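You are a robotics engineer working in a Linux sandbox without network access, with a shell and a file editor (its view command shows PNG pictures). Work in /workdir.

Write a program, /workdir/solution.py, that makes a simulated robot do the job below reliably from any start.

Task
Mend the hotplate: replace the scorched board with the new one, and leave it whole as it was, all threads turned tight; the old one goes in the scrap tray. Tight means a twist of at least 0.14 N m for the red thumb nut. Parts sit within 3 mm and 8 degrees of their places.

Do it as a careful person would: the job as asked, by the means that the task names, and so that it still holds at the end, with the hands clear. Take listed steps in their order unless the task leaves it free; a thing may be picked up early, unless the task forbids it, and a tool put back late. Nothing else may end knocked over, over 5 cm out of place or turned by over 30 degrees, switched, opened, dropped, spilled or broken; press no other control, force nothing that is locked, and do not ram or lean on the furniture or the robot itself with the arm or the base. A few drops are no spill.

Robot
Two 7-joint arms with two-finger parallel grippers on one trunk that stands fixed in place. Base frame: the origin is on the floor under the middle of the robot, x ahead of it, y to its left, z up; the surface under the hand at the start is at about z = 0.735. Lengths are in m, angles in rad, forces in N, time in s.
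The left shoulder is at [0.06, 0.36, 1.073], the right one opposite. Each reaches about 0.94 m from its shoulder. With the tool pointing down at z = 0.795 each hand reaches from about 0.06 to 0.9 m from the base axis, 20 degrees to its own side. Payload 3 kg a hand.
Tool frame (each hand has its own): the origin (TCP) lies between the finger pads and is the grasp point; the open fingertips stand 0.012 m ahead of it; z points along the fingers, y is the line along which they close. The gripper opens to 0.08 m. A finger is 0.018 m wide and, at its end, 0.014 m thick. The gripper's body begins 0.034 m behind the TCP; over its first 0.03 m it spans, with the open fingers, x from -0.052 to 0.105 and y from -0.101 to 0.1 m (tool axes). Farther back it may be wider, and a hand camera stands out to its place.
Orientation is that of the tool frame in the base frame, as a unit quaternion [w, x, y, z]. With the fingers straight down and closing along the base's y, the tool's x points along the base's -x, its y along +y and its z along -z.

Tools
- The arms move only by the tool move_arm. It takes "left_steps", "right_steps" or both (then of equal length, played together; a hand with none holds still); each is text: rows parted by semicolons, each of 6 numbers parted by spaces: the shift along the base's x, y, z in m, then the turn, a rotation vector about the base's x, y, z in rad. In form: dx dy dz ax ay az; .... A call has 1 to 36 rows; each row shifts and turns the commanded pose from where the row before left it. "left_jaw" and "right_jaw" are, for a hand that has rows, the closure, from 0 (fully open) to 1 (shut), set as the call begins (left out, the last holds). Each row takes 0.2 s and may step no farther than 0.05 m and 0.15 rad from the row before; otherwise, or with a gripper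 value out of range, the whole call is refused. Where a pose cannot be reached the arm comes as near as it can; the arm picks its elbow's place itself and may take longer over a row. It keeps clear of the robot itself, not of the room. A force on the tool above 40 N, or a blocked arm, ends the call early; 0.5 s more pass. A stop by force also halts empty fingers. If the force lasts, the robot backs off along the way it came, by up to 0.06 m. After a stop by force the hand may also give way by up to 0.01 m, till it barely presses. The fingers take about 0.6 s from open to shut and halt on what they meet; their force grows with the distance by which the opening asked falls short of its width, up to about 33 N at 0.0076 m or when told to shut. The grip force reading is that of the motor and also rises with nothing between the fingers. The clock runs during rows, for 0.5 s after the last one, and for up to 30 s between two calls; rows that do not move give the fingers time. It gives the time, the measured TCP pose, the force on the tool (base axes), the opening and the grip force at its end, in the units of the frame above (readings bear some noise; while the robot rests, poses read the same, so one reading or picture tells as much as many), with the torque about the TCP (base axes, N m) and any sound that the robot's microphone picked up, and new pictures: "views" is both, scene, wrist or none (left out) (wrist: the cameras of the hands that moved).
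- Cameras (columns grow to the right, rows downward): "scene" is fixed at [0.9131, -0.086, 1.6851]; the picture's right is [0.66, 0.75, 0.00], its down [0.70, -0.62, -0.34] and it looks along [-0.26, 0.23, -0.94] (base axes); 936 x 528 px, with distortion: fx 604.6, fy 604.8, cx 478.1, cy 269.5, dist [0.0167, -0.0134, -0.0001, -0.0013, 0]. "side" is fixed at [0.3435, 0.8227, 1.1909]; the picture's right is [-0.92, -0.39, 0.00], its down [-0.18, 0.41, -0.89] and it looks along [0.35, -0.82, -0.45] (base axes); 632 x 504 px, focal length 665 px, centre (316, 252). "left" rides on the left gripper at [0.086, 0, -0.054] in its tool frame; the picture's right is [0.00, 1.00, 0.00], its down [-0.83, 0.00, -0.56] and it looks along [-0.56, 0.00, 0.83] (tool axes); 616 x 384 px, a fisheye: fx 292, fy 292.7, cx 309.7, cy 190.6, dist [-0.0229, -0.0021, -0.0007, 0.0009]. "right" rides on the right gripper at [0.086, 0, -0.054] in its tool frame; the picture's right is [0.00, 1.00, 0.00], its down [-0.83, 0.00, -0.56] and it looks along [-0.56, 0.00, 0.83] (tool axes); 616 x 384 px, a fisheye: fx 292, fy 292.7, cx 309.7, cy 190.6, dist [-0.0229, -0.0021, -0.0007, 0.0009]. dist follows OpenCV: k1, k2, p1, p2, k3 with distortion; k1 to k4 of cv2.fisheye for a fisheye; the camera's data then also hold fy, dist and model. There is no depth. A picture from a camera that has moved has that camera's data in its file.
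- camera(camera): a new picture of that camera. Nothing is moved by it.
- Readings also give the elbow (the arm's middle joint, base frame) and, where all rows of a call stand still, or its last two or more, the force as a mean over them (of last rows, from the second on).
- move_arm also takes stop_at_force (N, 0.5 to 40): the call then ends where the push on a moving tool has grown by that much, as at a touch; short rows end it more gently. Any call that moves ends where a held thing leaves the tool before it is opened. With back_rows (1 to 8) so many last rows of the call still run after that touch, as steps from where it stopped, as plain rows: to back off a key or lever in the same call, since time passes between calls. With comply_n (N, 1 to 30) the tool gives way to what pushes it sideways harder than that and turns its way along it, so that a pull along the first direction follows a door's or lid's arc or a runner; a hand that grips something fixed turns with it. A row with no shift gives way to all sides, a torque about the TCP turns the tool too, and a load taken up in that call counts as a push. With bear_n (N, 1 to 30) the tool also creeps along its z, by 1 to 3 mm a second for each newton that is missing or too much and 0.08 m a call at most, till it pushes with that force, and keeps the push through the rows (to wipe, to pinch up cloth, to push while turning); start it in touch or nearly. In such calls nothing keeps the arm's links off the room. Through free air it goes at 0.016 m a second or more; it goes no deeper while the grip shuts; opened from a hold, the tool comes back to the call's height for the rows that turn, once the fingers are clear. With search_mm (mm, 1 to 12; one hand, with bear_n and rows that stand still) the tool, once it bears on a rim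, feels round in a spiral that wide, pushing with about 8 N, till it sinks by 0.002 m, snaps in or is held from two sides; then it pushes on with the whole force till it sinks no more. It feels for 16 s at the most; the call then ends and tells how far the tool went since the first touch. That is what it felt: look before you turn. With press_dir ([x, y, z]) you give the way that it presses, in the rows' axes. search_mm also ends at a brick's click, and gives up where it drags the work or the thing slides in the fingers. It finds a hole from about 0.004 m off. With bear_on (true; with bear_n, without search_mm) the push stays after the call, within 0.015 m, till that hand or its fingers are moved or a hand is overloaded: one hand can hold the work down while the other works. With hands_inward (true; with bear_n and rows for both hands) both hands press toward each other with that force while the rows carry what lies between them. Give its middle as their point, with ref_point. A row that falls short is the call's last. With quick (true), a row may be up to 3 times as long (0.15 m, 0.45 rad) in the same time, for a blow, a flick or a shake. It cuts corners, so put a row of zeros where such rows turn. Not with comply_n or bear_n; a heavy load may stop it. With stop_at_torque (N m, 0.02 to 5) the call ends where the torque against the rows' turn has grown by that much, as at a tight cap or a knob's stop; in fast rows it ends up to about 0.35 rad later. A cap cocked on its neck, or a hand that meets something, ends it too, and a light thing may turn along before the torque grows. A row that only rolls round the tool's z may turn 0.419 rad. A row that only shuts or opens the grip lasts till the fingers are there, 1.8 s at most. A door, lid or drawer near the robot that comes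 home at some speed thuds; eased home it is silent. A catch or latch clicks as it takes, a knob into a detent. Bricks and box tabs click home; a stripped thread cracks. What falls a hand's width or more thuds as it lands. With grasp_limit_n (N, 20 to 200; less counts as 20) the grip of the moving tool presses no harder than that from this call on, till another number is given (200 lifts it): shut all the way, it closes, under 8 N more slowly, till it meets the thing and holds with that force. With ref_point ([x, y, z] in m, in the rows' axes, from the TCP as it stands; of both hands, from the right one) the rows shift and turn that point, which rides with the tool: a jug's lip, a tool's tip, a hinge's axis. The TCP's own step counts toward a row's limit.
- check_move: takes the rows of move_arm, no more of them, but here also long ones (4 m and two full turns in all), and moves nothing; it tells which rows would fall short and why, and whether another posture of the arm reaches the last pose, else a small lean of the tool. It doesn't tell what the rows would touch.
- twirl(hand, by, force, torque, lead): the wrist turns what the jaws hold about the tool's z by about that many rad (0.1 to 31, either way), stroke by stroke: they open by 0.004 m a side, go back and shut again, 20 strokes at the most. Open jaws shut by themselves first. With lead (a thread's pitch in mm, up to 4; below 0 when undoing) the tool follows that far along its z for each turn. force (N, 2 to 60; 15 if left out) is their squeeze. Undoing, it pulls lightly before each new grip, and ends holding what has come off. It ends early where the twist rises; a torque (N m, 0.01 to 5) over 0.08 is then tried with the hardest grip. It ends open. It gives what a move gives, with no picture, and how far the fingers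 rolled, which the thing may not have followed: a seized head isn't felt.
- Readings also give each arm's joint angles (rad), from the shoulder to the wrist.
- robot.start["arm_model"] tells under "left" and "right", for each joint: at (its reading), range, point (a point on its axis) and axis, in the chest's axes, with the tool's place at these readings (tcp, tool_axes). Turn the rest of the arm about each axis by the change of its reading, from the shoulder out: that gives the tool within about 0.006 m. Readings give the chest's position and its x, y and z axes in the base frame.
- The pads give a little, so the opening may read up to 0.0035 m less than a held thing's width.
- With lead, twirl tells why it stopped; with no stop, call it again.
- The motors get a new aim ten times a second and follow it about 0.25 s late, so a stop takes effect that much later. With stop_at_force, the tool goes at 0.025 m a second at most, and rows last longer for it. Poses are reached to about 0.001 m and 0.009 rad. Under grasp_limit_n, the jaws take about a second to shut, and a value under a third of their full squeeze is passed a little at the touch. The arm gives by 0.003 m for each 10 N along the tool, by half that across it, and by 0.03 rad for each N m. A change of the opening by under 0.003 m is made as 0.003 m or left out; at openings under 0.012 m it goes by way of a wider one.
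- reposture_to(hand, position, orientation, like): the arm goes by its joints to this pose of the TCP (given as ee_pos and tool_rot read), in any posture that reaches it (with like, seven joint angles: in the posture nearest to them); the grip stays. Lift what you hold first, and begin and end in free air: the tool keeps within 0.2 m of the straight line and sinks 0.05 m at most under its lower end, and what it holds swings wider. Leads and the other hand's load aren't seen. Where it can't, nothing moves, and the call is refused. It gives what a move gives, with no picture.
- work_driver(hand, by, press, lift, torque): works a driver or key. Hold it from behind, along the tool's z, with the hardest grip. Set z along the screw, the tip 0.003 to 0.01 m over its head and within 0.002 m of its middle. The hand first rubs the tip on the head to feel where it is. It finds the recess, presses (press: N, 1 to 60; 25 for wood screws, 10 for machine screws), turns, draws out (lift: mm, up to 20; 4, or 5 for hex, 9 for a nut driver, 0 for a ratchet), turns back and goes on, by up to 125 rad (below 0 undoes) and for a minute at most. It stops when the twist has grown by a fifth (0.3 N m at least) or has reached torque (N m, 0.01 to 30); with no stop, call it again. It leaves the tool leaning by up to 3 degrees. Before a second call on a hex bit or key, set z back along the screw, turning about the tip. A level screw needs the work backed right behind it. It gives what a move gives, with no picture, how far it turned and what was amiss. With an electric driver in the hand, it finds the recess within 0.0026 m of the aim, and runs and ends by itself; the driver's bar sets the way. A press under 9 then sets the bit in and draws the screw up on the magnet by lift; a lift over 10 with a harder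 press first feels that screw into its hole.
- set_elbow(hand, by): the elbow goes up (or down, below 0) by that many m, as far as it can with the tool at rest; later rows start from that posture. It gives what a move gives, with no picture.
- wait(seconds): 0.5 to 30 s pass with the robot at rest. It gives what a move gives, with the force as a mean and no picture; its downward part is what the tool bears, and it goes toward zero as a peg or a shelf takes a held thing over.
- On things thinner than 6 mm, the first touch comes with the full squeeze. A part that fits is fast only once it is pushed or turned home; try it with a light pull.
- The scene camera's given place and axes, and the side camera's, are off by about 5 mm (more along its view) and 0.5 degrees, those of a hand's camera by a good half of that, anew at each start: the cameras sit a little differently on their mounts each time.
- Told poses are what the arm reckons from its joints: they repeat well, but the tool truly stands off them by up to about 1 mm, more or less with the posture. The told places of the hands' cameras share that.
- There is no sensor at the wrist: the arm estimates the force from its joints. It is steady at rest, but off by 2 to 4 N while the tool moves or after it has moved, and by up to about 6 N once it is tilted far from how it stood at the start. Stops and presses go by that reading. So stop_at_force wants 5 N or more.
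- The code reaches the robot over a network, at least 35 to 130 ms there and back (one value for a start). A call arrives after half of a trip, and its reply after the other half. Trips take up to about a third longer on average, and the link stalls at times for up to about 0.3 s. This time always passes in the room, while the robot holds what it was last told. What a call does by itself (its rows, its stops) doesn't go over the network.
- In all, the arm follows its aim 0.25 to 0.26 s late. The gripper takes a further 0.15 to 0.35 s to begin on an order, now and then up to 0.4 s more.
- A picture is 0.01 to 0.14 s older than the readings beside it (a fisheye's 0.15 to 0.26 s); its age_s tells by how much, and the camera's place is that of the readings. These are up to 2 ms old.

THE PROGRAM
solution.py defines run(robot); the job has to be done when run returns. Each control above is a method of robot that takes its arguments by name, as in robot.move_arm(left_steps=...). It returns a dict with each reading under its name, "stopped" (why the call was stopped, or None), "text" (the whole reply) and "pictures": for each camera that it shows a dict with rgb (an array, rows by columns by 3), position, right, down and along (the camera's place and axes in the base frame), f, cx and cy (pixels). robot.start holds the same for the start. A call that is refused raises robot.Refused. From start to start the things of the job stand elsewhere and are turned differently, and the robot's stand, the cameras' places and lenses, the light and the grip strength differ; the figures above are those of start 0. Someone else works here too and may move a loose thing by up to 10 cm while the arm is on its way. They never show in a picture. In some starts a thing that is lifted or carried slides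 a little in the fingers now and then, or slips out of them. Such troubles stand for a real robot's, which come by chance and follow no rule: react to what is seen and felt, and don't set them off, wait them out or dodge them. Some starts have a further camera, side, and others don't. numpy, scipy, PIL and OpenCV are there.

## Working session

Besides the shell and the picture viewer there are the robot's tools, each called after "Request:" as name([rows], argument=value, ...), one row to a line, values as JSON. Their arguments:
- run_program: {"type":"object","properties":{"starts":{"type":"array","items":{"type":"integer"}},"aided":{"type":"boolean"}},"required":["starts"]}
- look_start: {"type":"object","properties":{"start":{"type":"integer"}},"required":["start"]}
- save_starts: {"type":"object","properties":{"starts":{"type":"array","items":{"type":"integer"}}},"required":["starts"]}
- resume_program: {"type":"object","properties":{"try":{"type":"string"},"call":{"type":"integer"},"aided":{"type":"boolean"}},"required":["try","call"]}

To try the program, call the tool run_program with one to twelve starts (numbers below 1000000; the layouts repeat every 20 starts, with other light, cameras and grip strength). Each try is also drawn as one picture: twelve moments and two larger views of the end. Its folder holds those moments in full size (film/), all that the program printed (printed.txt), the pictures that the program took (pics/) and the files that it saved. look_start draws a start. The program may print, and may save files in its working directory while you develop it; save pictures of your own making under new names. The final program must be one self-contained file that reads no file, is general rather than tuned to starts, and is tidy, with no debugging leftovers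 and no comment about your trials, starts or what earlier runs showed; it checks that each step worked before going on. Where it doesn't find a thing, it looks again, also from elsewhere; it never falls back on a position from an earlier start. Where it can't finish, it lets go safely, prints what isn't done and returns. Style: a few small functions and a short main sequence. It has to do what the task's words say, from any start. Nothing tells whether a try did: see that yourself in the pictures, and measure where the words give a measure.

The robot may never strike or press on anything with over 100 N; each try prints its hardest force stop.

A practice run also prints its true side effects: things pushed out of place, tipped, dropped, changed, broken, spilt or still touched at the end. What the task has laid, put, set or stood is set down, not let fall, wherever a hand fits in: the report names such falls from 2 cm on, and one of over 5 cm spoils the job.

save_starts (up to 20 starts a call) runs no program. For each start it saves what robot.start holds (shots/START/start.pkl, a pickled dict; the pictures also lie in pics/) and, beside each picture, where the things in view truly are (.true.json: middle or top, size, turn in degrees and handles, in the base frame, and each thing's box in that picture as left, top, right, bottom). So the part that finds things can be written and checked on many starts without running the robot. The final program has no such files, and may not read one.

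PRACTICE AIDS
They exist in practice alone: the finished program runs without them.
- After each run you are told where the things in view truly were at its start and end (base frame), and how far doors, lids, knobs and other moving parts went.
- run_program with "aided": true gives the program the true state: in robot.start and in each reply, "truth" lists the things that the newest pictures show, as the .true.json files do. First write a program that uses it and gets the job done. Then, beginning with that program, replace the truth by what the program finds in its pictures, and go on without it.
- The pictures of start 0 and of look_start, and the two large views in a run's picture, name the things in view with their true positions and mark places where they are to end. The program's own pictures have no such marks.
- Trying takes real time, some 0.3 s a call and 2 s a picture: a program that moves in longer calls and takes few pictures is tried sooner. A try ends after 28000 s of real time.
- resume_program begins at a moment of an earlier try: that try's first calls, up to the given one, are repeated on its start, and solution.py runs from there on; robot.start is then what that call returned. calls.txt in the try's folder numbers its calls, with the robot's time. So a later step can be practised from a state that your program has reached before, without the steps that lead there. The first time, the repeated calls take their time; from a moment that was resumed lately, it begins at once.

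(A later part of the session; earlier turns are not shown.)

Request:
run_program(starts=[20,34,35,36,28,29,30,31], aided=true)

```text
start 20: the program ran to its end; ended at 942 s after 357 calls; force stops 0; side effects: none; picture: runs/015_start20/film.png
truly, at the start (base frame, m): hotplate middle [0.765, 0.15, 0.766], turned -76.0 degrees; new board middle [0.654, 0.382, 0.745], turned -113.0 degrees; air duct middle [0.717, 0.128, 0.756], turned -76.0 degrees; heating coil middle [0.76, 0.168, 0.78], turned -76.0 degrees; heat sensor middle [0.757, 0.18, 0.796], turned -76.0 degrees; red thumb nut middle [0.777, 0.1, 0.784], turned -76.0 degrees; red thumb nut middle [0.816, 0.237, 0.784], turned -76.0 degrees; red thumb nut middle [0.679, 0.202, 0.784], turned -76.0 degrees; scorched board middle [0.726, 0.11, 0.753], turned -76.0 degrees; scrap top [0.715, -0.131, 0.739], turned -98.0 degrees; scrap tray middle [0.715, -0.131, 0.746], turned -98.0 degrees; soldering gun plug middle [0.868, -0.075, 0.773], turned -99.0 degrees; timer knob middle [0.665, -0.426, 0.747], turned -90.0 degrees; power strip switch middle [0.899, -0.08, 0.765], turned to 12.0 degrees (shut -12.0, open 12.0)
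truly, at the end (base frame, m): hotplate middle [0.761, 0.152, 0.766], turned -76.0 degrees; new board middle [0.723, 0.11, 0.753], turned -75.0 degrees; air duct middle [0.629, -0.122, 0.746], turned 86.0 degrees; heating coil middle [0.791, 0.373, 0.744], turned -31.0 degrees; heat sensor middle [0.614, 0.283, 0.741], turned -36.0 degrees; red thumb nut middle [0.61, 0.232, 0.741], turned -46.0 degrees; red thumb nut middle [0.715, 0.48, 0.741], turned -88.0 degrees; red thumb nut middle [0.654, 0.494, 0.741], turned 131.0 degrees; scorched board middle [0.716, -0.13, 0.749], turned 81.0 degrees; scrap top [0.715, -0.131, 0.739], turned -98.0 degrees; contact block middle [0.632, -0.495, 0.753], turned -90.0 degrees; timer knob middle [0.665, -0.426, 0.747], turned -90.0 degrees; switch cam middle [0.64, -0.558, 0.742], turned -90.0 degrees; black box capacitor middle [0.635, 0.62, 0.751], turned -90.0 degrees; blue gear middle [0.7, -0.488, 0.745], turned -90.0 degrees; yellow gear middle [0.708, -0.558, 0.745], turned -90.0 degrees
truly, parts that move: power strip switch turns from -12 (shut) to 12 (open) degrees: 12 at the start, 12 to 12 on the way, 12 at the end; red clip jaw turns from 0 (shut) to 28 (open) degrees: -0 at the start, -0 to -0 on the way, -0 at the end
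Could not fit the air duct: the fingers missed the air duct. Not done: fit the air duct; fit the heating coil; fit the thumb nut 3; fit the thumb nut 2; fit the thumb nut 1; fit the heat sensor

start 34: the program ran to its end; ended at 1545 s after 533 calls; force stops 0; side effects: none; picture: runs/015_start34/film.png
truly, at the start (base frame, m): hotplate middle [0.746, 0.247, 0.766], turned -93.0 degrees; new board middle [0.709, 0.483, 0.745], turned 58.0 degrees; air duct middle [0.693, 0.24, 0.756], turned -93.0 degrees; heating coil middle [0.747, 0.266, 0.78], turned -93.0 degrees; heat sensor middle [0.748, 0.277, 0.796], turned -93.0 degrees; red thumb nut middle [0.743, 0.195, 0.784], turned -93.0 degrees; red thumb nut middle [0.821, 0.314, 0.784], turned -93.0 degrees; red thumb nut middle [0.679, 0.322, 0.784], turned -93.0 degrees; scorched board middle [0.696, 0.22, 0.753], turned -93.0 degrees; scrap top [0.719, -0.045, 0.739], turned -61.0 degrees; scrap tray middle [0.719, -0.045, 0.746], turned -61.0 degrees; timer knob middle [0.665, -0.326, 0.747], turned -90.0 degrees
truly, at the end (base frame, m): hotplate middle [0.736, 0.246, 0.766], turned -93.0 degrees; new board middle [0.686, 0.218, 0.753], turned -92.0 degrees; air duct middle [0.683, 0.237, 0.756], turned -92.0 degrees; heating coil middle [0.736, 0.264, 0.78], turned -93.0 degrees; heat sensor middle [0.737, 0.276, 0.797], turned -95.0 degrees; red thumb nut middle [0.733, 0.194, 0.784], turned 91.0 degrees; red thumb nut middle [0.81, 0.313, 0.784], turned 89.0 degrees; red thumb nut middle [0.668, 0.32, 0.784], turned 140.0 degrees; scorched board middle [0.719, -0.045, 0.749], turned -60.0 degrees; scrap top [0.719, -0.045, 0.739], turned -61.0 degrees; contact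 block middle [0.632, -0.395, 0.753], turned -90.0 degrees; switch cam middle [0.64, -0.458, 0.742], turned -90.0 degrees; timer knob middle [0.665, -0.326, 0.747], turned -90.0 degrees; blue gear middle [0.7, -0.388, 0.745], turned -90.0 degrees; yellow gear middle [0.708, -0.458, 0.745], turned -90.0 degrees; black box capacitor middle [0.635, 0.72, 0.751], turned -90.0 degrees
truly, parts that move: power strip switch turns from -12 (shut) to 12 (open) degrees: 12 at the start, 12 to 12 on the way, 12 at the end; red clip jaw turns from 0 (shut) to 28 (open) degrees: -0 at the start, -0 to -0 on the way, -0 at the end; long nose pliers handle turns from 0 (shut) to 32 (open) degrees: 0 at the start, 0 to 0 on the way, 0 at the end

start 35: the program ran to its end; ended at 1648 s after 587 calls; force stops 0; side effects: none; picture: runs/015_start35/film.png
truly, at the start (base frame, m): hotplate middle [0.775, 0.182, 0.766], turned -79.0 degrees; new board middle [0.82, 0.439, 0.745], turned 9.0 degrees; air duct middle [0.726, 0.162, 0.756], turned -79.0 degrees; heating coil middle [0.772, 0.2, 0.78], turned -79.0 degrees; heat sensor middle [0.77, 0.211, 0.796], turned -79.0 degrees; red thumb nut middle [0.785, 0.131, 0.784], turned -79.0 degrees; red thumb nut middle [0.831, 0.265, 0.784], turned -79.0 degrees; red thumb nut middle [0.692, 0.238, 0.784], turned -79.0 degrees; scorched board middle [0.734, 0.143, 0.753], turned -79.0 degrees; scrap top [0.749, -0.125, 0.739], turned -107.0 degrees; scrap tray middle [0.749, -0.125, 0.746], turned -107.0 degrees; timer knob middle [0.715, -0.376, 0.747], turned -90.0 degrees; white gear middle [0.795, -0.375, 0.745], turned -90.0 degrees; contact block middle [0.682, -0.445, 0.753], turned -90.0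 degrees; soldering gun plug middle [0.918, -0.025, 0.773], turned -99.0 degrees; black box capacitor middle [0.685, 0.67, 0.751], turned -90.0 degrees
truly, at the end (base frame, m): hotplate middle [0.766, 0.181, 0.766], turned -78.0 degrees; new board middle [0.726, 0.141, 0.753], turned -78.0 degrees; air duct middle [0.718, 0.159, 0.756], turned -78.0 degrees; heating coil middle [0.763, 0.199, 0.78], turned -78.0 degrees; heat sensor middle [0.837, 0.368, 0.741], turned -114.0 degrees; red thumb nut middle [0.777, 0.13, 0.784], turned -133.0 degrees; red thumb nut middle [0.821, 0.265, 0.784], turned -119.0 degrees; red thumb nut middle [0.682, 0.235, 0.784], turned 127.0 degrees; scorched board middle [0.749, -0.125, 0.749], turned 72.0 degrees; scrap top [0.749, -0.125, 0.739], turned -107.0 degrees; contact block middle [0.682, -0.445, 0.753], turned -90.0 degrees; switch cam middle [0.69, -0.508, 0.742], turned -90.0 degrees; timer knob middle [0.715, -0.376, 0.747], turned -90.0 degrees; blue gear middle [0.75, -0.438, 0.745], turned -90.0 degrees; black box capacitor middle [0.685, 0.67, 0.751], turned -90.0 degrees; yellow gear middle [0.758, -0.508, 0.745], turned -90.0 degrees
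truly, parts that move: power strip switch turns from -12 (shut) to 12 (open) degrees: 12 at the start, 12 to 12 on the way, 12 at the end; red clip jaw turns from 0 (shut) to 28 (open) degrees: -0 at the start, -0 to -0 on the way, -0 at the end
Could not fit the heat sensor: the heat sensor slid in the fingers. Not done: fit the heat sensor

start 36: the program ran to its end; ended at 76 s after 56 calls; force stops 0; side effects: none; picture: runs/015_start36/film.png
truly, at the start (base frame, m): hotplate middle [0.763, 0.105, 0.766], turned -100.0 degrees; new board middle [0.742, 0.347, 0.745], turned 178.0 degrees; air duct middle [0.71, 0.104, 0.756], turned -100.0 degrees; heating coil middle [0.766, 0.123, 0.78], turned -100.0 degrees; heat sensor middle [0.768, 0.134, 0.796], turned -100.0 degrees; red thumb nut middle [0.754, 0.054, 0.784], turned -100.0 degrees; red thumb nut middle [0.845, 0.163, 0.784], turned -100.0 degrees; red thumb nut middle [0.705, 0.187, 0.784], turned -100.0 degrees; scorched board middle [0.71, 0.083, 0.753], turned -100.0 degrees; scrap top [0.759, -0.161, 0.739], turned -58.0 degrees; scrap tray middle [0.759, -0.161, 0.746], turned -58.0 degrees; timer knob middle [0.715, -0.426, 0.747], turned -90.0 degrees; contact block middle [0.682, -0.495, 0.753], turned -90.0 degrees
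truly, at the end (base frame, m): hotplate middle [0.737, 0.111, 0.766], turned -98.0 degrees; new board middle [0.742, 0.347, 0.745], turned 178.0 degrees; air duct middle [0.684, 0.108, 0.756], turned -98.0 degrees; heating coil middle [0.74, 0.13, 0.78], turned -98.0 degrees; heat sensor middle [0.741, 0.141, 0.796], turned -98.0 degrees; red thumb nut middle [0.73, 0.06, 0.784], turned -98.0 degrees; red thumb nut middle [0.817, 0.172, 0.784], turned -98.0 degrees; red thumb nut middle [0.677, 0.191, 0.784], turned -98.0 degrees; scorched board middle [0.686, 0.088, 0.753], turned -98.0 degrees; scrap top [0.759, -0.161, 0.739], turned -58.0 degrees; contact block middle [0.682, -0.495, 0.753], turned -90.0 degrees; switch cam middle [0.69, -0.558, 0.742], turned -90.0 degrees; timer knob middle [0.715, -0.426, 0.747], turned -90.0 degrees; black box capacitor middle [0.685, 0.62, 0.751], turned -90.0 degrees; blue gear middle [0.75, -0.488, 0.745], turned -90.0 degrees
truly, parts that move: power strip switch turns from -12 (shut) to 12 (open) degrees: 12 at the start, 12 to 12 on the way, 12 at the end
Could not make room: no room on the table for the scorched board. Not done: make room; take off the heat sensor; take off the thumb nut 1; take off the thumb nut 2; take off the thumb nut 3; take off the heating coil; take off the air duct; put the scorched board in the scrap tray; fit the new board; fit the air duct; fit the heating coil; fit the thumb nut 3; fit the thumb nut 2; fit the thumb nut 1; fit the heat sensor

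start 28: the program ran to its end; ended at 61 s after 42 calls; force stops 0; side effects: none; picture: runs/015_start28/film.png
truly, at the start (base frame, m): hotplate middle [0.593, 0.151, 0.766], turned -89.0 degrees; new board middle [0.611, 0.39, 0.745], turned 1.0 degrees; air duct middle [0.541, 0.14, 0.756], turned -89.0 degrees; heating coil middle [0.593, 0.169, 0.78], turned -89.0 degrees; heat sensor middle [0.592, 0.181, 0.796], turned -89.0 degrees; red thumb nut middle [0.594, 0.099, 0.784], turned -89.0 degrees; red thumb nut middle [0.663, 0.223, 0.784], turned -89.0 degrees; red thumb nut middle [0.521, 0.221, 0.784], turned -89.0 degrees; scorched board middle [0.545, 0.12, 0.753], turned -89.0 degrees; scrap top [0.591, -0.107, 0.739], turned -110.0 degrees; scrap tray middle [0.591, -0.107, 0.746], turned -110.0 degrees; black box capacitor middle [0.535, 0.62, 0.751], turned -90.0 degrees; soldering gun plug middle [0.768, -0.075, 0.773], turned -99.0 degrees; power strip switch middle [0.799, -0.08, 0.765], turned to 12.0 degrees (shut -12.0, open 12.0); fuse carrier middle [0.6, 0.65, 0.747], turned -90.0 degrees; soldering gun cord middle [0.829, -0.071, 0.758]
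truly, at the end (base frame, m): hotplate middle [0.593, 0.151, 0.766], turned -89.0 degrees; new board middle [0.611, 0.39, 0.745], turned 1.0 degrees; air duct middle [0.541, 0.14, 0.756], turned -89.0 degrees; heating coil middle [0.593, 0.169, 0.78], turned -89.0 degrees; heat sensor middle [0.592, 0.181, 0.796], turned -89.0 degrees; red thumb nut middle [0.594, 0.099, 0.784], turned -89.0 degrees; red thumb nut middle [0.663, 0.223, 0.784], turned -89.0 degrees; red thumb nut middle [0.521, 0.221, 0.784], turned -89.0 degrees; scorched board middle [0.545, 0.12, 0.753], turned -89.0 degrees; scrap top [0.591, -0.107, 0.739], turned -110.0 degrees; contact block middle [0.532, -0.495, 0.753], turned -90.0 degrees; timer knob middle [0.565, -0.426, 0.747], turned -90.0 degrees; switch cam middle [0.54, -0.558, 0.742], turned -90.0 degrees; blue gear middle [0.6, -0.488, 0.745], turned -90.0 degrees; black box capacitor middle [0.535, 0.62, 0.751], turned -90.0 degrees; yellow gear middle [0.608, -0.558, 0.745], turned -90.0 degrees
truly, parts that move: power strip switch turns from -12 (shut) to 12 (open) degrees: 12 at the start, 12 to 12 on the way, 12 at the end
Could not make room: no room on the table for the thumb nut 2. Not done: make room; take off the heat sensor; take off the thumb nut 1; take off the thumb nut 2; take off the thumb nut 3; take off the heating coil; take off the air duct; put the scorched board in the scrap tray; fit the new board; fit the air duct; fit the heating coil; fit the thumb nut 3; fit the thumb nut 2; fit the thumb nut 1; fit the heat sensor

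start 29: the program ran to its end; ended at 1574 s after 577 calls; force stops 0; side effects: none; picture: runs/015_start29/film.png
truly, at the start (base frame, m): hotplate middle [0.607, 0.149, 0.766], turned -85.0 degrees; new board middle [0.677, 0.43, 0.745], turned -49.0 degrees; air duct middle [0.556, 0.135, 0.756], turned -85.0 degrees; heating coil middle [0.605, 0.168, 0.78], turned -85.0 degrees; heat sensor middle [0.604, 0.179, 0.796], turned -85.0 degrees; red thumb nut middle [0.611, 0.098, 0.784], turned -85.0 degrees; red thumb nut middle [0.671, 0.226, 0.784], turned -85.0 degrees; red thumb nut middle [0.53, 0.214, 0.784], turned -85.0 degrees; scorched board middle [0.561, 0.115, 0.753], turned -85.0 degrees; scrap top [0.643, -0.113, 0.739], turned -88.0 degrees; scrap tray middle [0.643, -0.113, 0.746], turned -88.0 degrees; soldering gun plug middle [0.768, -0.024, 0.773], turned -99.0 degrees; power strip switch middle [0.8, -0.03, 0.765], turned to 12.0 degrees (shut -12.0, open 12.0); soldering gun cord middle [0.829, -0.021, 0.758]; power strip middle [0.847, -0.037, 0.748], turned -99.0 degrees; white gear middle [0.645, -0.375, 0.745], turned -90.0 degrees
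truly, at the end (base frame, m): hotplate middle [0.595, 0.156, 0.766], turned -85.0 degrees; new board middle [0.55, 0.122, 0.753], turned -85.0 degrees; air duct middle [0.543, 0.141, 0.756], turned -85.0 degrees; heating coil middle [0.593, 0.174, 0.78], turned -85.0 degrees; heat sensor middle [0.696, 0.327, 0.741], turned -125.0 degrees; red thumb nut middle [0.6, 0.104, 0.784], turned 58.0 degrees; red thumb nut middle [0.659, 0.233, 0.784], turned 112.0 degrees; red thumb nut middle [0.518, 0.22, 0.784], turned 101.0 degrees; scorched board middle [0.642, -0.112, 0.749], turned -88.0 degrees; scrap top [0.643, -0.113, 0.739], turned -88.0 degrees; contact block middle [0.532, -0.445, 0.753], turned -90.0 degrees; switch cam middle [0.54, -0.508, 0.742], turned -90.0 degrees; timer knob middle [0.565, -0.376, 0.747], turned -90.0 degrees; blue gear middle [0.6, -0.438, 0.745], turned -90.0 degrees; yellow gear middle [0.608, -0.508, 0.745], turned -90.0 degrees; black box capacitor middle [0.535, 0.67, 0.751], turned -90.0 degrees
truly, parts that move: power strip switch turns from -12 (shut) to 12 (open) degrees: 12 at the start, 12 to 12 on the way, 12 at the end
Could not fit the heat sensor: the heat sensor slid in the fingers. Not done: fit the heat sensor

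start 30: the program ran to its end; ended at 1565 s after 537 calls; force stops 0; side effects: none; picture: runs/015_start30/film.png
truly, at the start (base frame, m): hotplate middle [0.559, 0.154, 0.766], turned -84.0 degrees; new board middle [0.579, 0.408, 0.745], turned 95.0 degrees; air duct middle [0.509, 0.138, 0.756], turned -84.0 degrees; heating coil middle [0.557, 0.172, 0.78], turned -84.0 degrees; heat sensor middle [0.556, 0.184, 0.796], turned -84.0 degrees; red thumb nut middle [0.565, 0.102, 0.784], turned -84.0 degrees; red thumb nut middle [0.623, 0.232, 0.784], turned -84.0 degrees; red thumb nut middle [0.481, 0.217, 0.784], turned -84.0 degrees; scorched board middle [0.515, 0.119, 0.753], turned -84.0 degrees; scrap top [0.538, -0.126, 0.739], turned -73.0 degrees; scrap tray middle [0.538, -0.126, 0.746], turned -73.0 degrees; soldering gun plug middle [0.718, -0.024, 0.773], turned -99.0 degrees; power strip switch middle [0.75, -0.03, 0.765], turned to 12.0 degrees (shut -12.0, open 12.0); soldering gun cord middle [0.779, -0.021, 0.758]; power strip middle [0.797, -0.037, 0.748], turned -99.0 degrees; timer knob middle [0.515, -0.376, 0.747], turned -90.0 degrees
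truly, at the end (base frame, m): hotplate middle [0.547, 0.164, 0.766], turned -84.0 degrees; new board middle [0.502, 0.129, 0.753], turned -84.0 degrees; air duct middle [0.496, 0.147, 0.756], turned -83.0 degrees; heating coil middle [0.545, 0.182, 0.78], turned -84.0 degrees; heat sensor middle [0.65, 0.335, 0.741], turned -121.0 degrees; red thumb nut middle [0.552, 0.112, 0.784], turned 89.0 degrees; red thumb nut middle [0.61, 0.242, 0.784], turned 107.0 degrees; red thumb nut middle [0.469, 0.227, 0.784], turned 118.0 degrees; scorched board middle [0.538, -0.125, 0.749], turned -73.0 degrees; scrap top [0.538, -0.126, 0.739], turned -73.0 degrees; contact block middle [0.482, -0.445, 0.753], turned -90.0 degrees; switch cam middle [0.49, -0.508, 0.742], turned -90.0 degrees; timer knob middle [0.515, -0.376, 0.747], turned -90.0 degrees; blue gear middle [0.55, -0.438, 0.745], turned -90.0 degrees; yellow gear middle [0.558, -0.508, 0.745], turned -90.0 degrees; white gear middle [0.595, -0.375, 0.745], turned -90.0 degrees
truly, parts that move: power strip switch turns from -12 (shut) to 12 (open) degrees: 12 at the start, 12 to 12 on the way, 12 at the end
Could not fit the heat sensor: the heat sensor slid in the fingers. Not done: fit the heat sensor

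start 31: the program ran to its end; ended at 1541 s after 531 calls; force stops 0; side effects: none; picture: runs/015_start31/film.png
truly, at the start (base frame, m): hotplate middle [0.582, 0.119, 0.766], turned -91.0 degrees; new board middle [0.609, 0.382, 0.745], turned 70.0 degrees; air duct middle [0.53, 0.11, 0.756], turned -91.0 degrees; heating coil middle [0.583, 0.137, 0.78], turned -91.0 degrees; heat sensor middle [0.583, 0.149, 0.796], turned -91.0 degrees; red thumb nut middle [0.581, 0.067, 0.784], turned -91.0 degrees; red thumb nut middle [0.655, 0.188, 0.784], turned -91.0 degrees; red thumb nut middle [0.513, 0.192, 0.784], turned -91.0 degrees; scorched board middle [0.533, 0.09, 0.753], turned -91.0 degrees; scrap top [0.533, -0.13, 0.739], turned -54.0 degrees; scrap tray middle [0.533, -0.13, 0.746], turned -54.0 degrees; soldering gun plug middle [0.718, -0.075, 0.773], turned -99.0 degrees; power strip switch middle [0.749, -0.08, 0.765], turned to 12.0 degrees (shut -12.0, open 12.0); soldering gun cord middle [0.779, -0.071, 0.758]; power strip middle [0.797, -0.087, 0.748], turned -99.0 degrees; timer knob middle [0.515, -0.426, 0.747], turned -90.0 degrees
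truly, at the end (base frame, m): hotplate middle [0.567, 0.124, 0.766], turned -90.0 degrees; new board middle [0.519, 0.095, 0.753], turned -90.0 degrees; air duct middle [0.515, 0.114, 0.756], turned -89.0 degrees; heating coil middle [0.568, 0.143, 0.78], turned -90.0 degrees; heat sensor middle [0.651, -0.089, 0.741], turned 106.0 degrees; red thumb nut middle [0.567, 0.072, 0.784], turned 90.0 degrees; red thumb nut middle [0.638, 0.195, 0.784], turned 121.0 degrees; red thumb nut middle [0.496, 0.196, 0.784], turned -76.0 degrees; scorched board middle [0.533, -0.13, 0.749], turned -54.0 degrees; scrap top [0.533, -0.13, 0.739], turned -54.0 degrees; contact block middle [0.482, -0.495, 0.753], turned -90.0 degrees; timer knob middle [0.515, -0.426, 0.747], turned -90.0 degrees; switch cam middle [0.49, -0.558, 0.742], turned -90.0 degrees; blue gear middle [0.55, -0.488, 0.745], turned -90.0 degrees; black box capacitor middle [0.485, 0.62, 0.751], turned -90.0 degrees; yellow gear middle [0.558, -0.558, 0.745], turned -90.0 degrees
truly, parts that move: power strip switch turns from -12 (shut) to 12 (open) degrees: 12 at the start, 12 to 12 on the way, 12 at the end; long nose pliers handle turns from 0 (shut) to 32 (open) degrees: 0 at the start, 0 to 0 on the way, 0 at the end
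Could not fit the heat sensor: something is in the way at the heat sensor. Not done: fit the heat sensor
```

```bash
cd /workdir; for s in 20 34 35 29 30 31; do echo "#### $s"; grep -E "mount|TROUBLE|end" runs/015_start$s/log.txt | cut -c1-120 | uniq -c; grep -E "slide" runs/015_start$s/log.txt | awk '{printf "%s ",$2}'; echo; grep -E "lower" runs/015_start$s/log.txt | awk '{printf "%s ",$3}'; echo; done; sed -n '/put_in heating coil/,$p' runs/015_start34/log.txt | cut -c1-150 | awk 'NR<45 || /put_in heat sensor/{f=(NR>=45)?1:f; print; next} f'
```

```text
#### 20
      1     mount [-1.21  1.25 -0.6  -2.35 -1.05  1.14] 397 0.212
      1     mount [ 1.53  3.04  3.33 -0.35 -2.78 -2.28] 139 0.568
      3   !! TROUBLE in put_in: the fingers missed the air duct
      1 end 942.3 real 1473.5123903751373
0.9 2.9 1.6 0.4 0.5 2.4 0.4 0.5 0.5 
-0.4 -1.2 -0.9 -0.9 -0.2 -0.8 -0.3 -0.1 0.2 
#### 34
      1     mount [-0.78  0.46  3.71 -2.13 -1.97 -2.12] 357 0.251
      1 end 1544.9 real 2723.353357076645
1.3 1.1 0.2 1.2 0.7 0.5 0.5 1.1 1.0 0.8 0.5 0.7 0.6 0.8 0.6 1.0 0.7 1.5 
-0.7 -1.3 -0.8 -1.7 0.0 -0.4 -0.1 7.7 8.0 0.2 0.2 0.0 4.5 4.6 7.5 8.6 4.5 1.5 
#### 35
      1     mount [ 1.48 -2.02 -0.07 -3.57  5.07 -3.12] 421 0.217
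      1     mount [-0.6  -1.55 -0.02  2.41  4.15 -2.49] 167 0.742
      3   !! TROUBLE in put_in: the heat sensor slid in the fingers
      1 end 1647.9 real 2647.719378232956
1.4 0.5 0.6 1.1 0.4 1.4 0.2 0.4 0.6 0.8 1.2 0.4 0.5 0.2 8.4 14.9 5.9 12.5 5.8 8.3 
-0.4 -1.3 -1.8 -0.8 -0.3 -0.3 -0.1 -0.4 -0.1 0.1 0.2 4.6 4.5 4.4 0.1 -0.1 -0.3 
#### 29
      1     mount [ 0.69  1.1  -4.97 -5.41 -7.79  4.46] 400 0.24
      3   !! TROUBLE in put_in: the heat sensor slid in the fingers
      1 end 1574.1 real 2580.080373764038
2.2 1.6 1.3 0.8 0.8 0.9 0.9 1.0 1.1 1.2 0.9 0.3 1.6 1.5 1.6 0.4 0.4 5.1 1.8 5.3 2.7 5.0 4.3 
1.5 -0.9 -1.3 -1.0 -0.2 -0.1 0.0 2.8 9.5 1.2 0.3 -0.0 7.5 8.6 4.5 4.5 4.7 -0.7 0.8 2.1 
#### 30
      1     mount [ 0.62 -1.92  1.45  0.23 -4.72  2.47] 374 0.268
      3   !! TROUBLE in put_in: the heat sensor slid in the fingers
      1 end 1565.1 real 2680.384421348572
1.7 0.3 0.0 0.6 0.1 1.2 0.7 1.3 0.5 0.8 0.2 0.4 0.4 4.6 6.0 4.0 5.6 3.9 4.9 
-0.4 0.0 -1.4 -1.2 0.2 -0.1 0.1 0.1 -0.1 0.1 4.3 4.6 4.1 -0.3 -0.5 -0.5 
#### 31
      1     mount [ 2.46 -0.38 -4.46 -4.46  2.09  0.48] 349 0.267
      1   !! TROUBLE in put_in: the left hand did not arrive (stopped in row 1 (left hand): the held thing left the tool; the co
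      1   !! TROUBLE in put_in: the thumb nut 1 slid in the fingers
      3   !! TROUBLE in put_in: something is in the way at the heat sensor
      1 end 1540.6 real 2518.25567650795
6.7 0.9 0.4 1.0 0.8 0.3 0.5 1.7 0.3 0.7 0.8 0.5 0.3 3.7 4.7 0.3 
3.7 -0.8 -0.4 -1.2 -0.1 -0.1 0.1 -0.0 0.0 0.0 4.3 4.4 7.3 4.3 4.3 
== put_in heating coil t867 call 334 real 1518
    v338 heating coil r0.008 s0.66 (812.3 446.6 735.0 -161.1) d(-0.2 0.1 0.0 -0.0) err(-0.5 -0.1 0.0 -0.1)
     #340 move_arm t876 p[812.1 447.  755.3] F[-0.4, -0.8, -0.2] op0.0481   
    v343 heating coil r0.008 s0.49 (812.2 446.5 735.0 -161.1) d(0.0 -0.7 0.0 0.2) err(-0.7 -0.3 0.0 -0.1)
   seen (0.1 0.6 -20.2 0.2) held (-0.1 0.0 -20.2 0.0)
    v347 hotplate r0.008 s0.42 (742.3 278.3 735.0 -93.4) d(0.0 0.5 0.0 -0.6) err(-1.2 -0.7 0.0 -0.4)
    v350 heating coil r0.008 s0.50 (742.1 278.4 814.6 -93.1) d(0.0 0.1 0.0 0.1) err(-0.5 -0.1 0.6 -0.1)
   seen (-0.2 0.0 -20.2 0.1) held (-0.1 0.0 -20.2 0.0)
   slide 0.7
     #352 move_arm t891 p[743.2 278.  791.2] F[0.7, -0.5, -2.5] op0.0338   stopped in row 18 (left hand): F by as much as was asked; the commanded pos
     #353 move_arm t892 p[742.3 278.  791.2] F[1.1, -0.8, -2.7] op0.0338   stopped in row 3 (left hand): F by as much as was asked; the commanded pose
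   lower -> 0.0
    v358 hotplate r0.008 s0.81 (742.3 278.0 735.0 -92.9) d(-0.0 -0.3 0.0 0.5) err(-1.3 -0.9 0.0 0.1)
    v361 heating coil r0.008 s0.62 (742.0 277.9 771.0 -93.2) d(-0.3 -0.1 0.0 -0.3) err(-0.6 -0.6 0.0 -0.2)
== put_in thumb nut 3 t899 call 361 real 1589
    v365 red thumb nut r0.008 s0.67 (622.7 512.9 735.0 -63.0) d(-0.0 -0.2 0.0 0.0) err(-0.3 -0.1 0.0 0.0)
     #367 move_arm t907 p[622.9 512.9 749.2] F[-0.4, 0.2, -0.7] op0.0332   
    v370 red thumb nut r0.008 s0.51 (622.7 512.8 735.0 -62.9) d(-0.2 -0.1 0.0 0.0) err(-0.3 -0.2 0.0 0.0)
   seen (-0.1 -0.2 -14.2 0.0) held (-0.1 -0.0 -14.2 -0.0)
    v374 hotplate r0.008 s0.62 (742.5 278.3 735.0 -92.9) d(0.2 0.2 0.0 -0.0) err(-1.0 -0.7 0.0 0.1)
    v377 red thumb nut r0.008 s0.55 (674.2 321.8 820.4 -92.8) d(-0.0 -0.6 0.0 0.0) err(0.2 -1.2 -0.6 0.0)
   seen (0.5 0.0 -14.2 0.0) held (-0.1 -0.0 -14.2 -0.0)
   slide 0.6
    v377 stud r0.002 s0.82 (673.8 322.5 735.0 -92.9) d(0.0 -0.3 0.0 0.0) 
     #379 move_arm t923 p[674.  322.  796.7] F[0.1, -0.5, -1.1] op0.0208   stopped in row 15 (left hand): F by as much as was asked; the commanded pos
     #380 move_arm t924 p[674.  322.  796.7] F[0.0, -0.3, -0.7] op0.0208   stopped in row 3 (left hand): F by as much as was asked; the commanded pose
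   lower -> 4.5
     #381 twirl t986 p[673.1 322.3 794.6] F[-0.1, -0.1, -1.1] op0.0338 17.977  
         left_moment: [0.11, -0.07, 0.01] | left_grip_force: 0.0
    v385 red thumb nut r0.008 s0.74 (672.9 321.9 780.7 -223.4) d(-0.2 -0.4 0.0 0.0) err(-0.1 -0.1 0.7 0.0)
     #387 move_arm t994 p[672.7 321.8 794.5] F[-0.3, 0.6, 0.2] op0.0332   
     #388 twirl t1058 p[671.2 321.1 792.3] F[0.0, 0.4, -0.7] op0.0338 17.977  
         left_moment: [0.09, -0.08, 0.07] | left_grip_force: 0.1
    v392 red thumb nut r0.008 s0.72 (670.5 321.4 778.4 -223.4) d(-0.7 0.3 0.0 0.0) err(-0.5 -0.6 0.4 0.0)
     #394 move_arm t1066 p[670.9 321.7 792.9] F[-0.4, -0.4, -0.3] op0.0329   
     #395 twirl t1090 p[670.7 321.2 793. ] F[-1.4, -0.1, 0.6] op0.0338 2.339  the twist at the wrist rose to the torque asked for
         left_moment: [0.08, -0.03, 0.02] | left_grip_force: 0.0
    v399 hotplate r0.008 s0.80 (739.8 277.3 735.0 -92.0) d(-2.8 -1.0 0.0 0.9) err(-0.3 -0.7 0.0 0.0)
    v402 red thumb nut r0.008 s0.71 (670.1 321.0 778.0 -92.0) d(-0.1 0.3 0.0 0.0) err(-0.9 0.0 0.0 0.0)
== put_in thumb nut 2 t1098 call 402 real 1927
    v406 red thumb nut r0.008 s0.74 (622.0 60.8 735.0 59.9) d(-0.1 0.3 0.0 0.0) err(-1.0 -0.2 0.0 0.0)
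     #408 move_arm t1106 p[622.1  61.6 749.5] F[-1.0, -0.1, -0.7] op0.0338   
    v411 red thumb nut r0.008 s0.50 (622.1 61.4 735.0 61.5) d(0.4 0.4 0.0 0.0) err(0.1 -0.6 0.0 0.0)
   seen (-0.2 -0.1 -14.3 0.0) held (-0.7 -0.0 -14.3 -0.0)
== put_in heat sensor t1508 call 504 real 2663
    v508 heat sensor r0.008 s0.83 (608.7 203.1 735.0 27.7) d(-0.4 -0.2 0.0 0.0) err(-1.3 -0.9 0.0 0.0)
     #510 move_arm t1515 p[608.9 203.  748.7] F[-0.4, 1.0, -0.2] op0.0365   
    v513 heat sensor r0.008 s0.54 (609.6 203.0 735.0 29.5) d(0.8 0.0 0.0 0.0) err(-0.4 -0.0 0.0 0.0)
   seen (0.6 -0.4 -13.7 0.0) held (-0.1 0.0 -13.7 -0.0)
    v517 hotplate r0.008 s0.49 (736.6 275.5 735.0 -92.5) d(-0.0 -0.1 0.0 0.1) err(-1.0 -0.5 0.0 0.5)
    v520 heat sensor r0.008 s0.40 (736.5 272.8 820.8 -92.4) d(0.3 -2.0 0.0 0.0) err(0.5 -1.2 -0.2 0.0)
   seen (1.9 0.4 -13.7 0.0) held (-0.1 0.0 -13.7 -0.0)
   slide 1.5
     #522 move_arm t1530 p[736.5 276.2 804.2] F[2.8, 2.4, -0.2] op0.0227   stopped in row 17 (left hand): F by as much as was asked; the commanded pos
     #523 move_arm t1532 p[736.6 276.1 804.2] F[0.5, 1.6, -0.1] op0.0227   stopped in row 4 (left hand): F by as much as was asked; the commanded pose
   lower -> 1.5
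     #524 move_arm t1535 p[736.9 276.  804.2] F[-0.7, 1.3, 0.9] op0.0227   stopped in row 13 (left hand): F by as much as was asked; the commanded pos
    v529 hotplate r0.008 s0.75 (736.5 275.3 735.0 -92.6) d(-0.1 -0.2 0.0 -0.1) err(-1.0 -0.7 0.0 0.4)
    v532 heat sensor r0.008 s0.73 (736.7 273.5 789.0 -92.6) d(0.2 -1.8 0.0 0.0) err(-0.3 -2.5 -2.0 0.0)
end 1544.9 real 2723.353357076645
```

```bash
cd /workdir; for s in 35 29 31; do echo "#### $s"; sed -n '/put_in heat sensor/,$p' runs/015_start$s/log.txt | grep -v "hotplate r" | cut -c1-130 | head -14; done; echo; echo "### 31 sensor park"; sed -n '/park heat sensor/,/park thumb nut 1/p' runs/015_start31/log.txt | cut -c1-130;  echo "### 31 slip"; grep -B8 -A32 "held thing left" runs/015_start31/log.txt | cut -c1-130 | head -60; echo "### 20"; sed -n '/put_in air duct/,$p' runs/015_start20/log.txt | cut -c1-130 | head -8; grep -A12 "park air duct" runs/015_start20/log.txt | cut -c1-130
```

```text
#### 35
== put_in heat sensor t1555 call 515 real 2515
    v519 heat sensor r0.008 s0.62 (836.8 368.2 735.0 -113.5) d(0.0 -0.0 0.0 0.0) err(-0.2 0.2 0.0 0.0)
     #521 move_arm t1563 p[837.  367.9 748.6] F[1.0, -0.2, -1.3] op0.0364   
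    v524 heat sensor r0.008 s0.30 (832.1 359.9 735.0 -116.2) d(-5.0 -8.2 0.0 0.0) err(-4.9 -8.1 0.0 0.0)
   seen (9.4 -0.8 -13.5 0.0) held (-0.2 -0.0 -13.5 0.0)
    v531 heat sensor r0.008 s0.37 (760.5 210.1 821.3 -77.9) d(0.5 -1.2 0.0 0.0) err(0.5 -0.9 0.3 0.0) tilt1
   seen (1.1 0.3 -13.5 0.0) held (-0.2 -0.0 -13.5 0.0)
   slide 8.4
  !! TROUBLE in put_in: the heat sensor slid in the fingers
== let_go t1572 call 531 real 2538
    v534 heat sensor r0.008 s0.32 (842.0 370.1 821.0 -116.0) d(5.0 2.8 0.0 0.0) err(5.0 3.1 0.0 0.0)
   seen (-5.0 3.3 -13.5 0.0) held (-0.2 -0.0 -13.5 0.0)
   slide 14.9
     #536 move_arm t1581 p[838.  368.1 748.7] F[1.0, 0.6, -0.4] op0.0224   stopped in row 18 (left hand): F by as much as was aske
#### 29
== put_in heat sensor t1488 call 505 real 2457
    v509 heat sensor r0.008 s0.48 (696.4 326.0 735.0 -121.8) d(-0.3 0.0 0.0 0.0) err(-0.6 -2.0 0.0 0.0)
     #511 move_arm t1496 p[696.9 326.4 749.1] F[2.1, 3.0, 3.2] op0.0355   
    v514 heat sensor r0.008 s0.37 (694.9 325.1 735.0 -126.3) d(-1.6 -0.8 0.0 0.0) err(-2.1 -1.9 0.0 0.0)
   seen (2.2 -0.8 -14.0 0.0) held (0.6 -0.0 -14.0 0.0)
    v521 heat sensor r0.008 s0.30 (593.8 178.0 820.7 -84.6) d(1.2 -6.5 0.0 0.0) err(0.8 -8.0 -0.3 0.0)
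   seen (7.1 0.5 -14.0 0.0) held (0.6 -0.0 -14.0 0.0)
   slide 5.1
  !! TROUBLE in put_in: the heat sensor slid in the fingers
== let_go t1505 call 521 real 2480
    v524 heat sensor r0.008 s0.38 (695.9 324.8 820.9 -126.3) d(0.0 -1.4 0.0 0.0) err(-0.1 -2.2 -1.1 0.0)
   seen (1.7 0.9 -14.0 0.0) held (0.6 -0.0 -14.0 0.0)
   slide 1.8
     #526 move_arm t1513 p[696.5 326.7 748.3] F[0.6, 3.2, 1.7] op0.0228   stopped in row 18 (left hand): F by as much as was asked
#### 31
== put_in heat sensor t1511 call 510 real 2483
    v514 heat sensor r0.008 s0.67 (650.9 -88.6 735.0 -254.0) d(-0.2 -0.2 0.0 0.0) err(-0.1 0.4 0.0 0.0)
     #516 move_arm t1520 p[650.4 -89.1 752. ] F[0.4, -0.6, 1.6] op0.0361   stopped in row 8 (left hand): F by as much as was asked
     #517 move_arm t1521 p[650.8 -89.  752. ] F[-0.6, -0.3, 2.9] op0.0361   stopped in row 1 (left hand): F by as much as was aske
  !! TROUBLE in put_in: something is in the way at the heat sensor
== let_go t1521 call 517 real 2494
== put_in heat sensor t1521 call 517 real 2494
    v520 heat sensor r0.008 s0.67 (651.1 -88.5 735.0 -254.0) d(0.2 0.1 0.0 0.0) err(0.1 0.5 0.0 0.0)
     #522 move_arm t1527 p[651.  -88.9 752. ] F[0.1, -0.5, 3.6] op0.0358   stopped in row 8 (left hand): F by as much as was asked
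     #523 move_arm t1528 p[651.1 -88.8 751.7] F[-1.9, -0.8, 8.1] op0.0356   
  !! TROUBLE in put_in: something is in the way at the heat sensor
== let_go t1528 call 523 real 2504
== put_in heat sensor t1528 call 523 real 2504
    v526 heat sensor r0.008 s0.65 (651.1 -88.6 735.0 -254.0) d(-0.0 -0.1 0.0 0.0) err(0.1 0.4 0.0 0.0)

### 31 sensor park
== park heat sensor t44 call 41 real 73
    v44 hotplate r0.008 s0.72 (582.8 149.3 735.0 -91.3) d(0.0 -0.2 0.0 0.0) err(0.2 0.4 0.0 -0.3)
    v47 heat sensor r0.008 s0.64 (582.8 149.0 789.0 -91.3) d(0.1 -0.3 0.0 0.0) err(-0.2 0.0 0.0 0.0)
     #49 move_arm t58 p[582.4 148.4 802.3] F[-1.9, 0.4, 2.2] op0.0356   
    v52 heat sensor r0.008 s0.34 (581.4 148.8 789.0 -91.1) d(-1.3 -0.2 0.0 0.0) err(-1.6 -0.2 0.0 0.0)
   seen (-0.3 -1.3 -13.4 0.0) held (-0.6 0.0 -13.4 -0.0)
     #53 move_arm t63 p[582.9 149.3 808. ] F[-2.0, -2.4, 0.7] op0.0227  pop 
    v57 heat sensor r0.008 s0.40 (649.9 -82.2 821.5 -254.0) d(-0.8 7.1 0.0 0.0) err(-1.1 6.8 1.5 0.0)
   seen (6.4 -1.2 -13.4 0.0) held (-0.6 0.0 -13.4 -0.0)
   slide 6.7
     #59 move_arm t73 p[651.2 -88.9 752.2] F[-1.7, 0.0, 4.4] op0.0224   stopped in row 17 (left hand): F by as much as was asked; 
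     #60 move_arm t75 p[651.3 -88.7 752.1] F[-2.0, -0.2, 3.2] op0.0224   stopped in row 4 (left hand): F by as much as was asked; 
   lower -> 3.7
    v65 heat sensor r0.008 s0.69 (651.1 -88.4 735.0 -254.0) d(-0.3 1.1 0.0 0.0) err(0.1 0.6 0.0 0.0)
== park thumb nut 1 t80 call 65 real 131
### 31 slip
   lower -> -0.0
    v281 hotplate r0.008 s0.77 (577.9 154.5 735.0 -90.9) d(0.8 -0.2 0.0 0.3) err(0.4 -0.5 0.0 0.1)
    v284 board r0.008 s0.61 (524.8 116.8 743.0 -91.6) d(-0.5 1.4 0.0 -0.8) err(-0.6 0.7 0.0 -0.6)
== put_in air duct t822 call 284 real 1335
    v288 air duct r0.008 s0.66 (670.4 305.9 735.0 -114.4) d(-0.1 0.5 0.0 -0.7) err(0.4 0.9 0.0 -0.4)
     #290 move_arm t829 p[670.  305.9 756.8] F[-0.1, 0.2, 0.5] op0.037   
    v293 air duct r0.008 s0.62 (670.2 306.7 735.0 -114.8) d(0.3 0.6 0.0 -0.4) err(0.2 0.7 0.0 -0.8)
   seen (-0.7 -0.0 -21.7 -0.4) held (-0.1 0.0 -21.7 0.0)
     #295 move_arm t834 p[665.  297.8 836.4] F[0.0, -2.8, 1.6] op0.0   stopped in row 1 (left hand): the held thing left the tool;
  !! TROUBLE in put_in: the left hand did not arrive (stopped in row 1 (left hand): the held thing left the tool; the commanded po
== let_go t834 call 295 real 1350
== put_in air duct t834 call 295 real 1350
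    v298 air duct r0.008 s0.65 (668.5 306.9 735.0 -116.4) d(3.4 9.1 0.0 -3.0) err(0.5 0.9 0.0 -0.4)
    v301 air duct r0.008 s0.64 (668.1 307.0 735.0 -116.7) d(-0.4 0.1 0.0 -0.4) err(0.1 1.0 0.0 -0.7)
     #303 move_arm t842 p[668.4 306.7 756.4] F[-1.6, -1.7, 3.1] op0.0361   
    v306 air duct r0.008 s0.57 (668.3 306.8 735.0 -116.5) d(-0.1 -0.1 0.0 0.4) err(0.3 0.8 0.0 -0.5)
   seen (-0.0 -0.1 -21.5 0.4) held (-0.1 -0.0 -21.5 0.0)
    v310 hotplate r0.008 s0.54 (577.9 155.0 735.0 -90.9) d(-0.0 0.5 0.0 -0.0) err(0.4 0.0 0.0 0.1)
    v313 air duct r0.008 s0.56 (524.9 115.9 813.4 -90.7) d(0.1 0.2 0.0 0.4) err(-0.1 0.9 0.4 -0.7)
   seen (-0.3 0.1 -21.5 0.4) held (-0.1 -0.0 -21.5 0.0)
   slide 0.3
     #315 move_arm t857 p[526.  115.3 766.3] F[-2.0, -0.7, 2.1] op0.0314   stopped in row 18 (left hand): F by as much as was aske
     #316 move_arm t858 p[525.4 115.8 766.1] F[-0.3, -0.1, 1.2] op0.0314   stopped in row 3 (left hand): F by as much as was asked
   lower -> 0.0
    v322 hotplate r0.008 s0.77 (577.8 154.9 735.0 -90.9) d(-0.1 -0.1 0.0 -0.0) err(0.2 -0.1 0.0 0.1)
    v326 air duct r0.008 s0.73 (525.5 115.3 744.6 -90.5) d(0.4 -0.4 0.0 0.4) err(-0.5 0.3 -0.4 0.5)
== put_in heating coil t868 call 326 real 1396
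    v330 heating coil r0.008 s0.66 (494.5 327.0 735.0 -135.8) d(0.0 0.4 0.0 0.0) err(0.2 -0.0 0.0 0.2)
     #332 move_arm t876 p[494.5 327.  755.3] F[-0.2, -0.4, 1.2] op0.0476   
    v335 heating coil r0.008 s0.49 (494.2 326.8 735.0 -135.8) d(-0.4 -0.0 0.0 0.2) err(-0.1 -0.2 0.0 0.2)
   seen (0.4 -0.3 -20.0 0.2) held (0.1 -0.0 -20.0 0.0)
    v339 hotplate r0.008 s0.46 (578.1 154.8 735.0 -90.6) d(0.4 -0.1 0.0 0.4) err(0.6 -0.2 0.0 0.4)
    v342 heating coil r0.008 s0.46 (577.9 154.9 815.1 -90.5) d(0.3 0.0 0.0 -0.1) err(-0.1 0.4 0.1 -0.5)
   seen (0.1 0.3 -20.0 -0.1) held (0.1 -0.0 -20.0 0.0)
   slide 0.7
     #344 move_arm t890 p[578.  154.5 791. ] F[0.3, 0.3, 0.5] op0.0336   stopped in row 18 (left hand): F by as much as was asked;
     #345 move_arm t892 p[578.3 155.  791. ] F[-0.2, 0.4, 0.2] op0.0336   stopped in row 3 (left hand): F by as much as was asked;
   lower -> 0.0
    v350 hotplate r0.008 s0.78 (577.7 154.9 735.0 -90.9) d(-0.4 0.1 0.0 -0.3) err(0.2 -0.1 0.0 0.1)
    v353 heating coil r0.008 s0.59 (578.4 155.2 771.0 -90.7) d(0.7 0.3 0.0 0.2) err(0.2 0.7 0.0 0.3)
== put_in thumb nut 3 t898 call 353 real 1441
    v357 red thumb nut r0.008 s0.64 (477.1 467.7 735.0 -71.9) d(-0.0 0.1 0.0 0.0) err(0.1 0.7 0.0 0.0)
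### 20
== put_in air duct t908 call 331 real 1438
    v335 air duct r0.008 s0.45 (633.6 -39.9 735.0 62.5) d(8.9 0.2 0.0 -19.3) err(4.6 82.1 0.0 -23.5)
    v340 air duct r0.008 s0.44 (630.6 -38.2 735.0 61.4) d(-2.9 1.7 0.0 -1.1) err(1.6 83.8 0.0 -24.6)
     #342 move_arm t921 p[630.4 -38.9 756.6] F[-0.7, 0.4, 0.2] op0.0367   
  !! TROUBLE in put_in: the fingers missed the air duct
== let_go t922 call 343 real 1454
== put_in air duct t922 call 343 real 1454
    v346 air duct r0.008 s0.44 (630.0 -37.6 735.0 61.5) d(-0.7 0.7 0.0 0.1) err(1.0 84.4 0.0 -24.5)
== park air duct t746 call 204 real 1231
    v207 hotplate r0.008 s0.75 (752.7 180.3 735.0 -75.4) d(-0.2 -0.3 0.0 0.1) err(-1.0 -0.8 0.0 0.6)
    v211 air duct r0.008 s0.78 (712.8 128.7 744.6 -75.8) d(0.3 0.2 0.0 -0.4) err(-0.2 -0.3 -0.4 0.2)
     #213 move_arm t758 p[712.7 128.4 766.7] F[-1.6, -0.8, 2.8] op0.0361   
    v216 air duct r0.008 s0.64 (712.9 127.2 744.6 -75.8) d(0.1 -1.4 0.0 0.0) err(-0.1 -1.8 -0.4 0.2)
   seen (2.2 -0.3 -21.8 0.0) held (0.8 0.0 -21.8 -0.0)
    v221 air duct r0.008 s0.51 (624.0 -38.5 813.3 81.6) d(-0.5 -0.9 0.0 0.1) err(0.0 0.5 -0.7 0.6)
   seen (-0.2 0.4 -21.8 0.1) held (0.8 0.0 -21.8 -0.0)
   slide 2.4
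     #223 move_arm t772 p[625.1 -39.1 756. ] F[-1.8, -1.6, 6.2] op0.0315   
   lower -> -0.8
    v228 air duct r0.008 s0.70 (624.7 -40.1 735.0 81.8) d(-0.4 -1.9 0.0 -0.2) err(-0.3 -0.1 0.0 -0.2)
== scrap t778 call 228 real 1271
```

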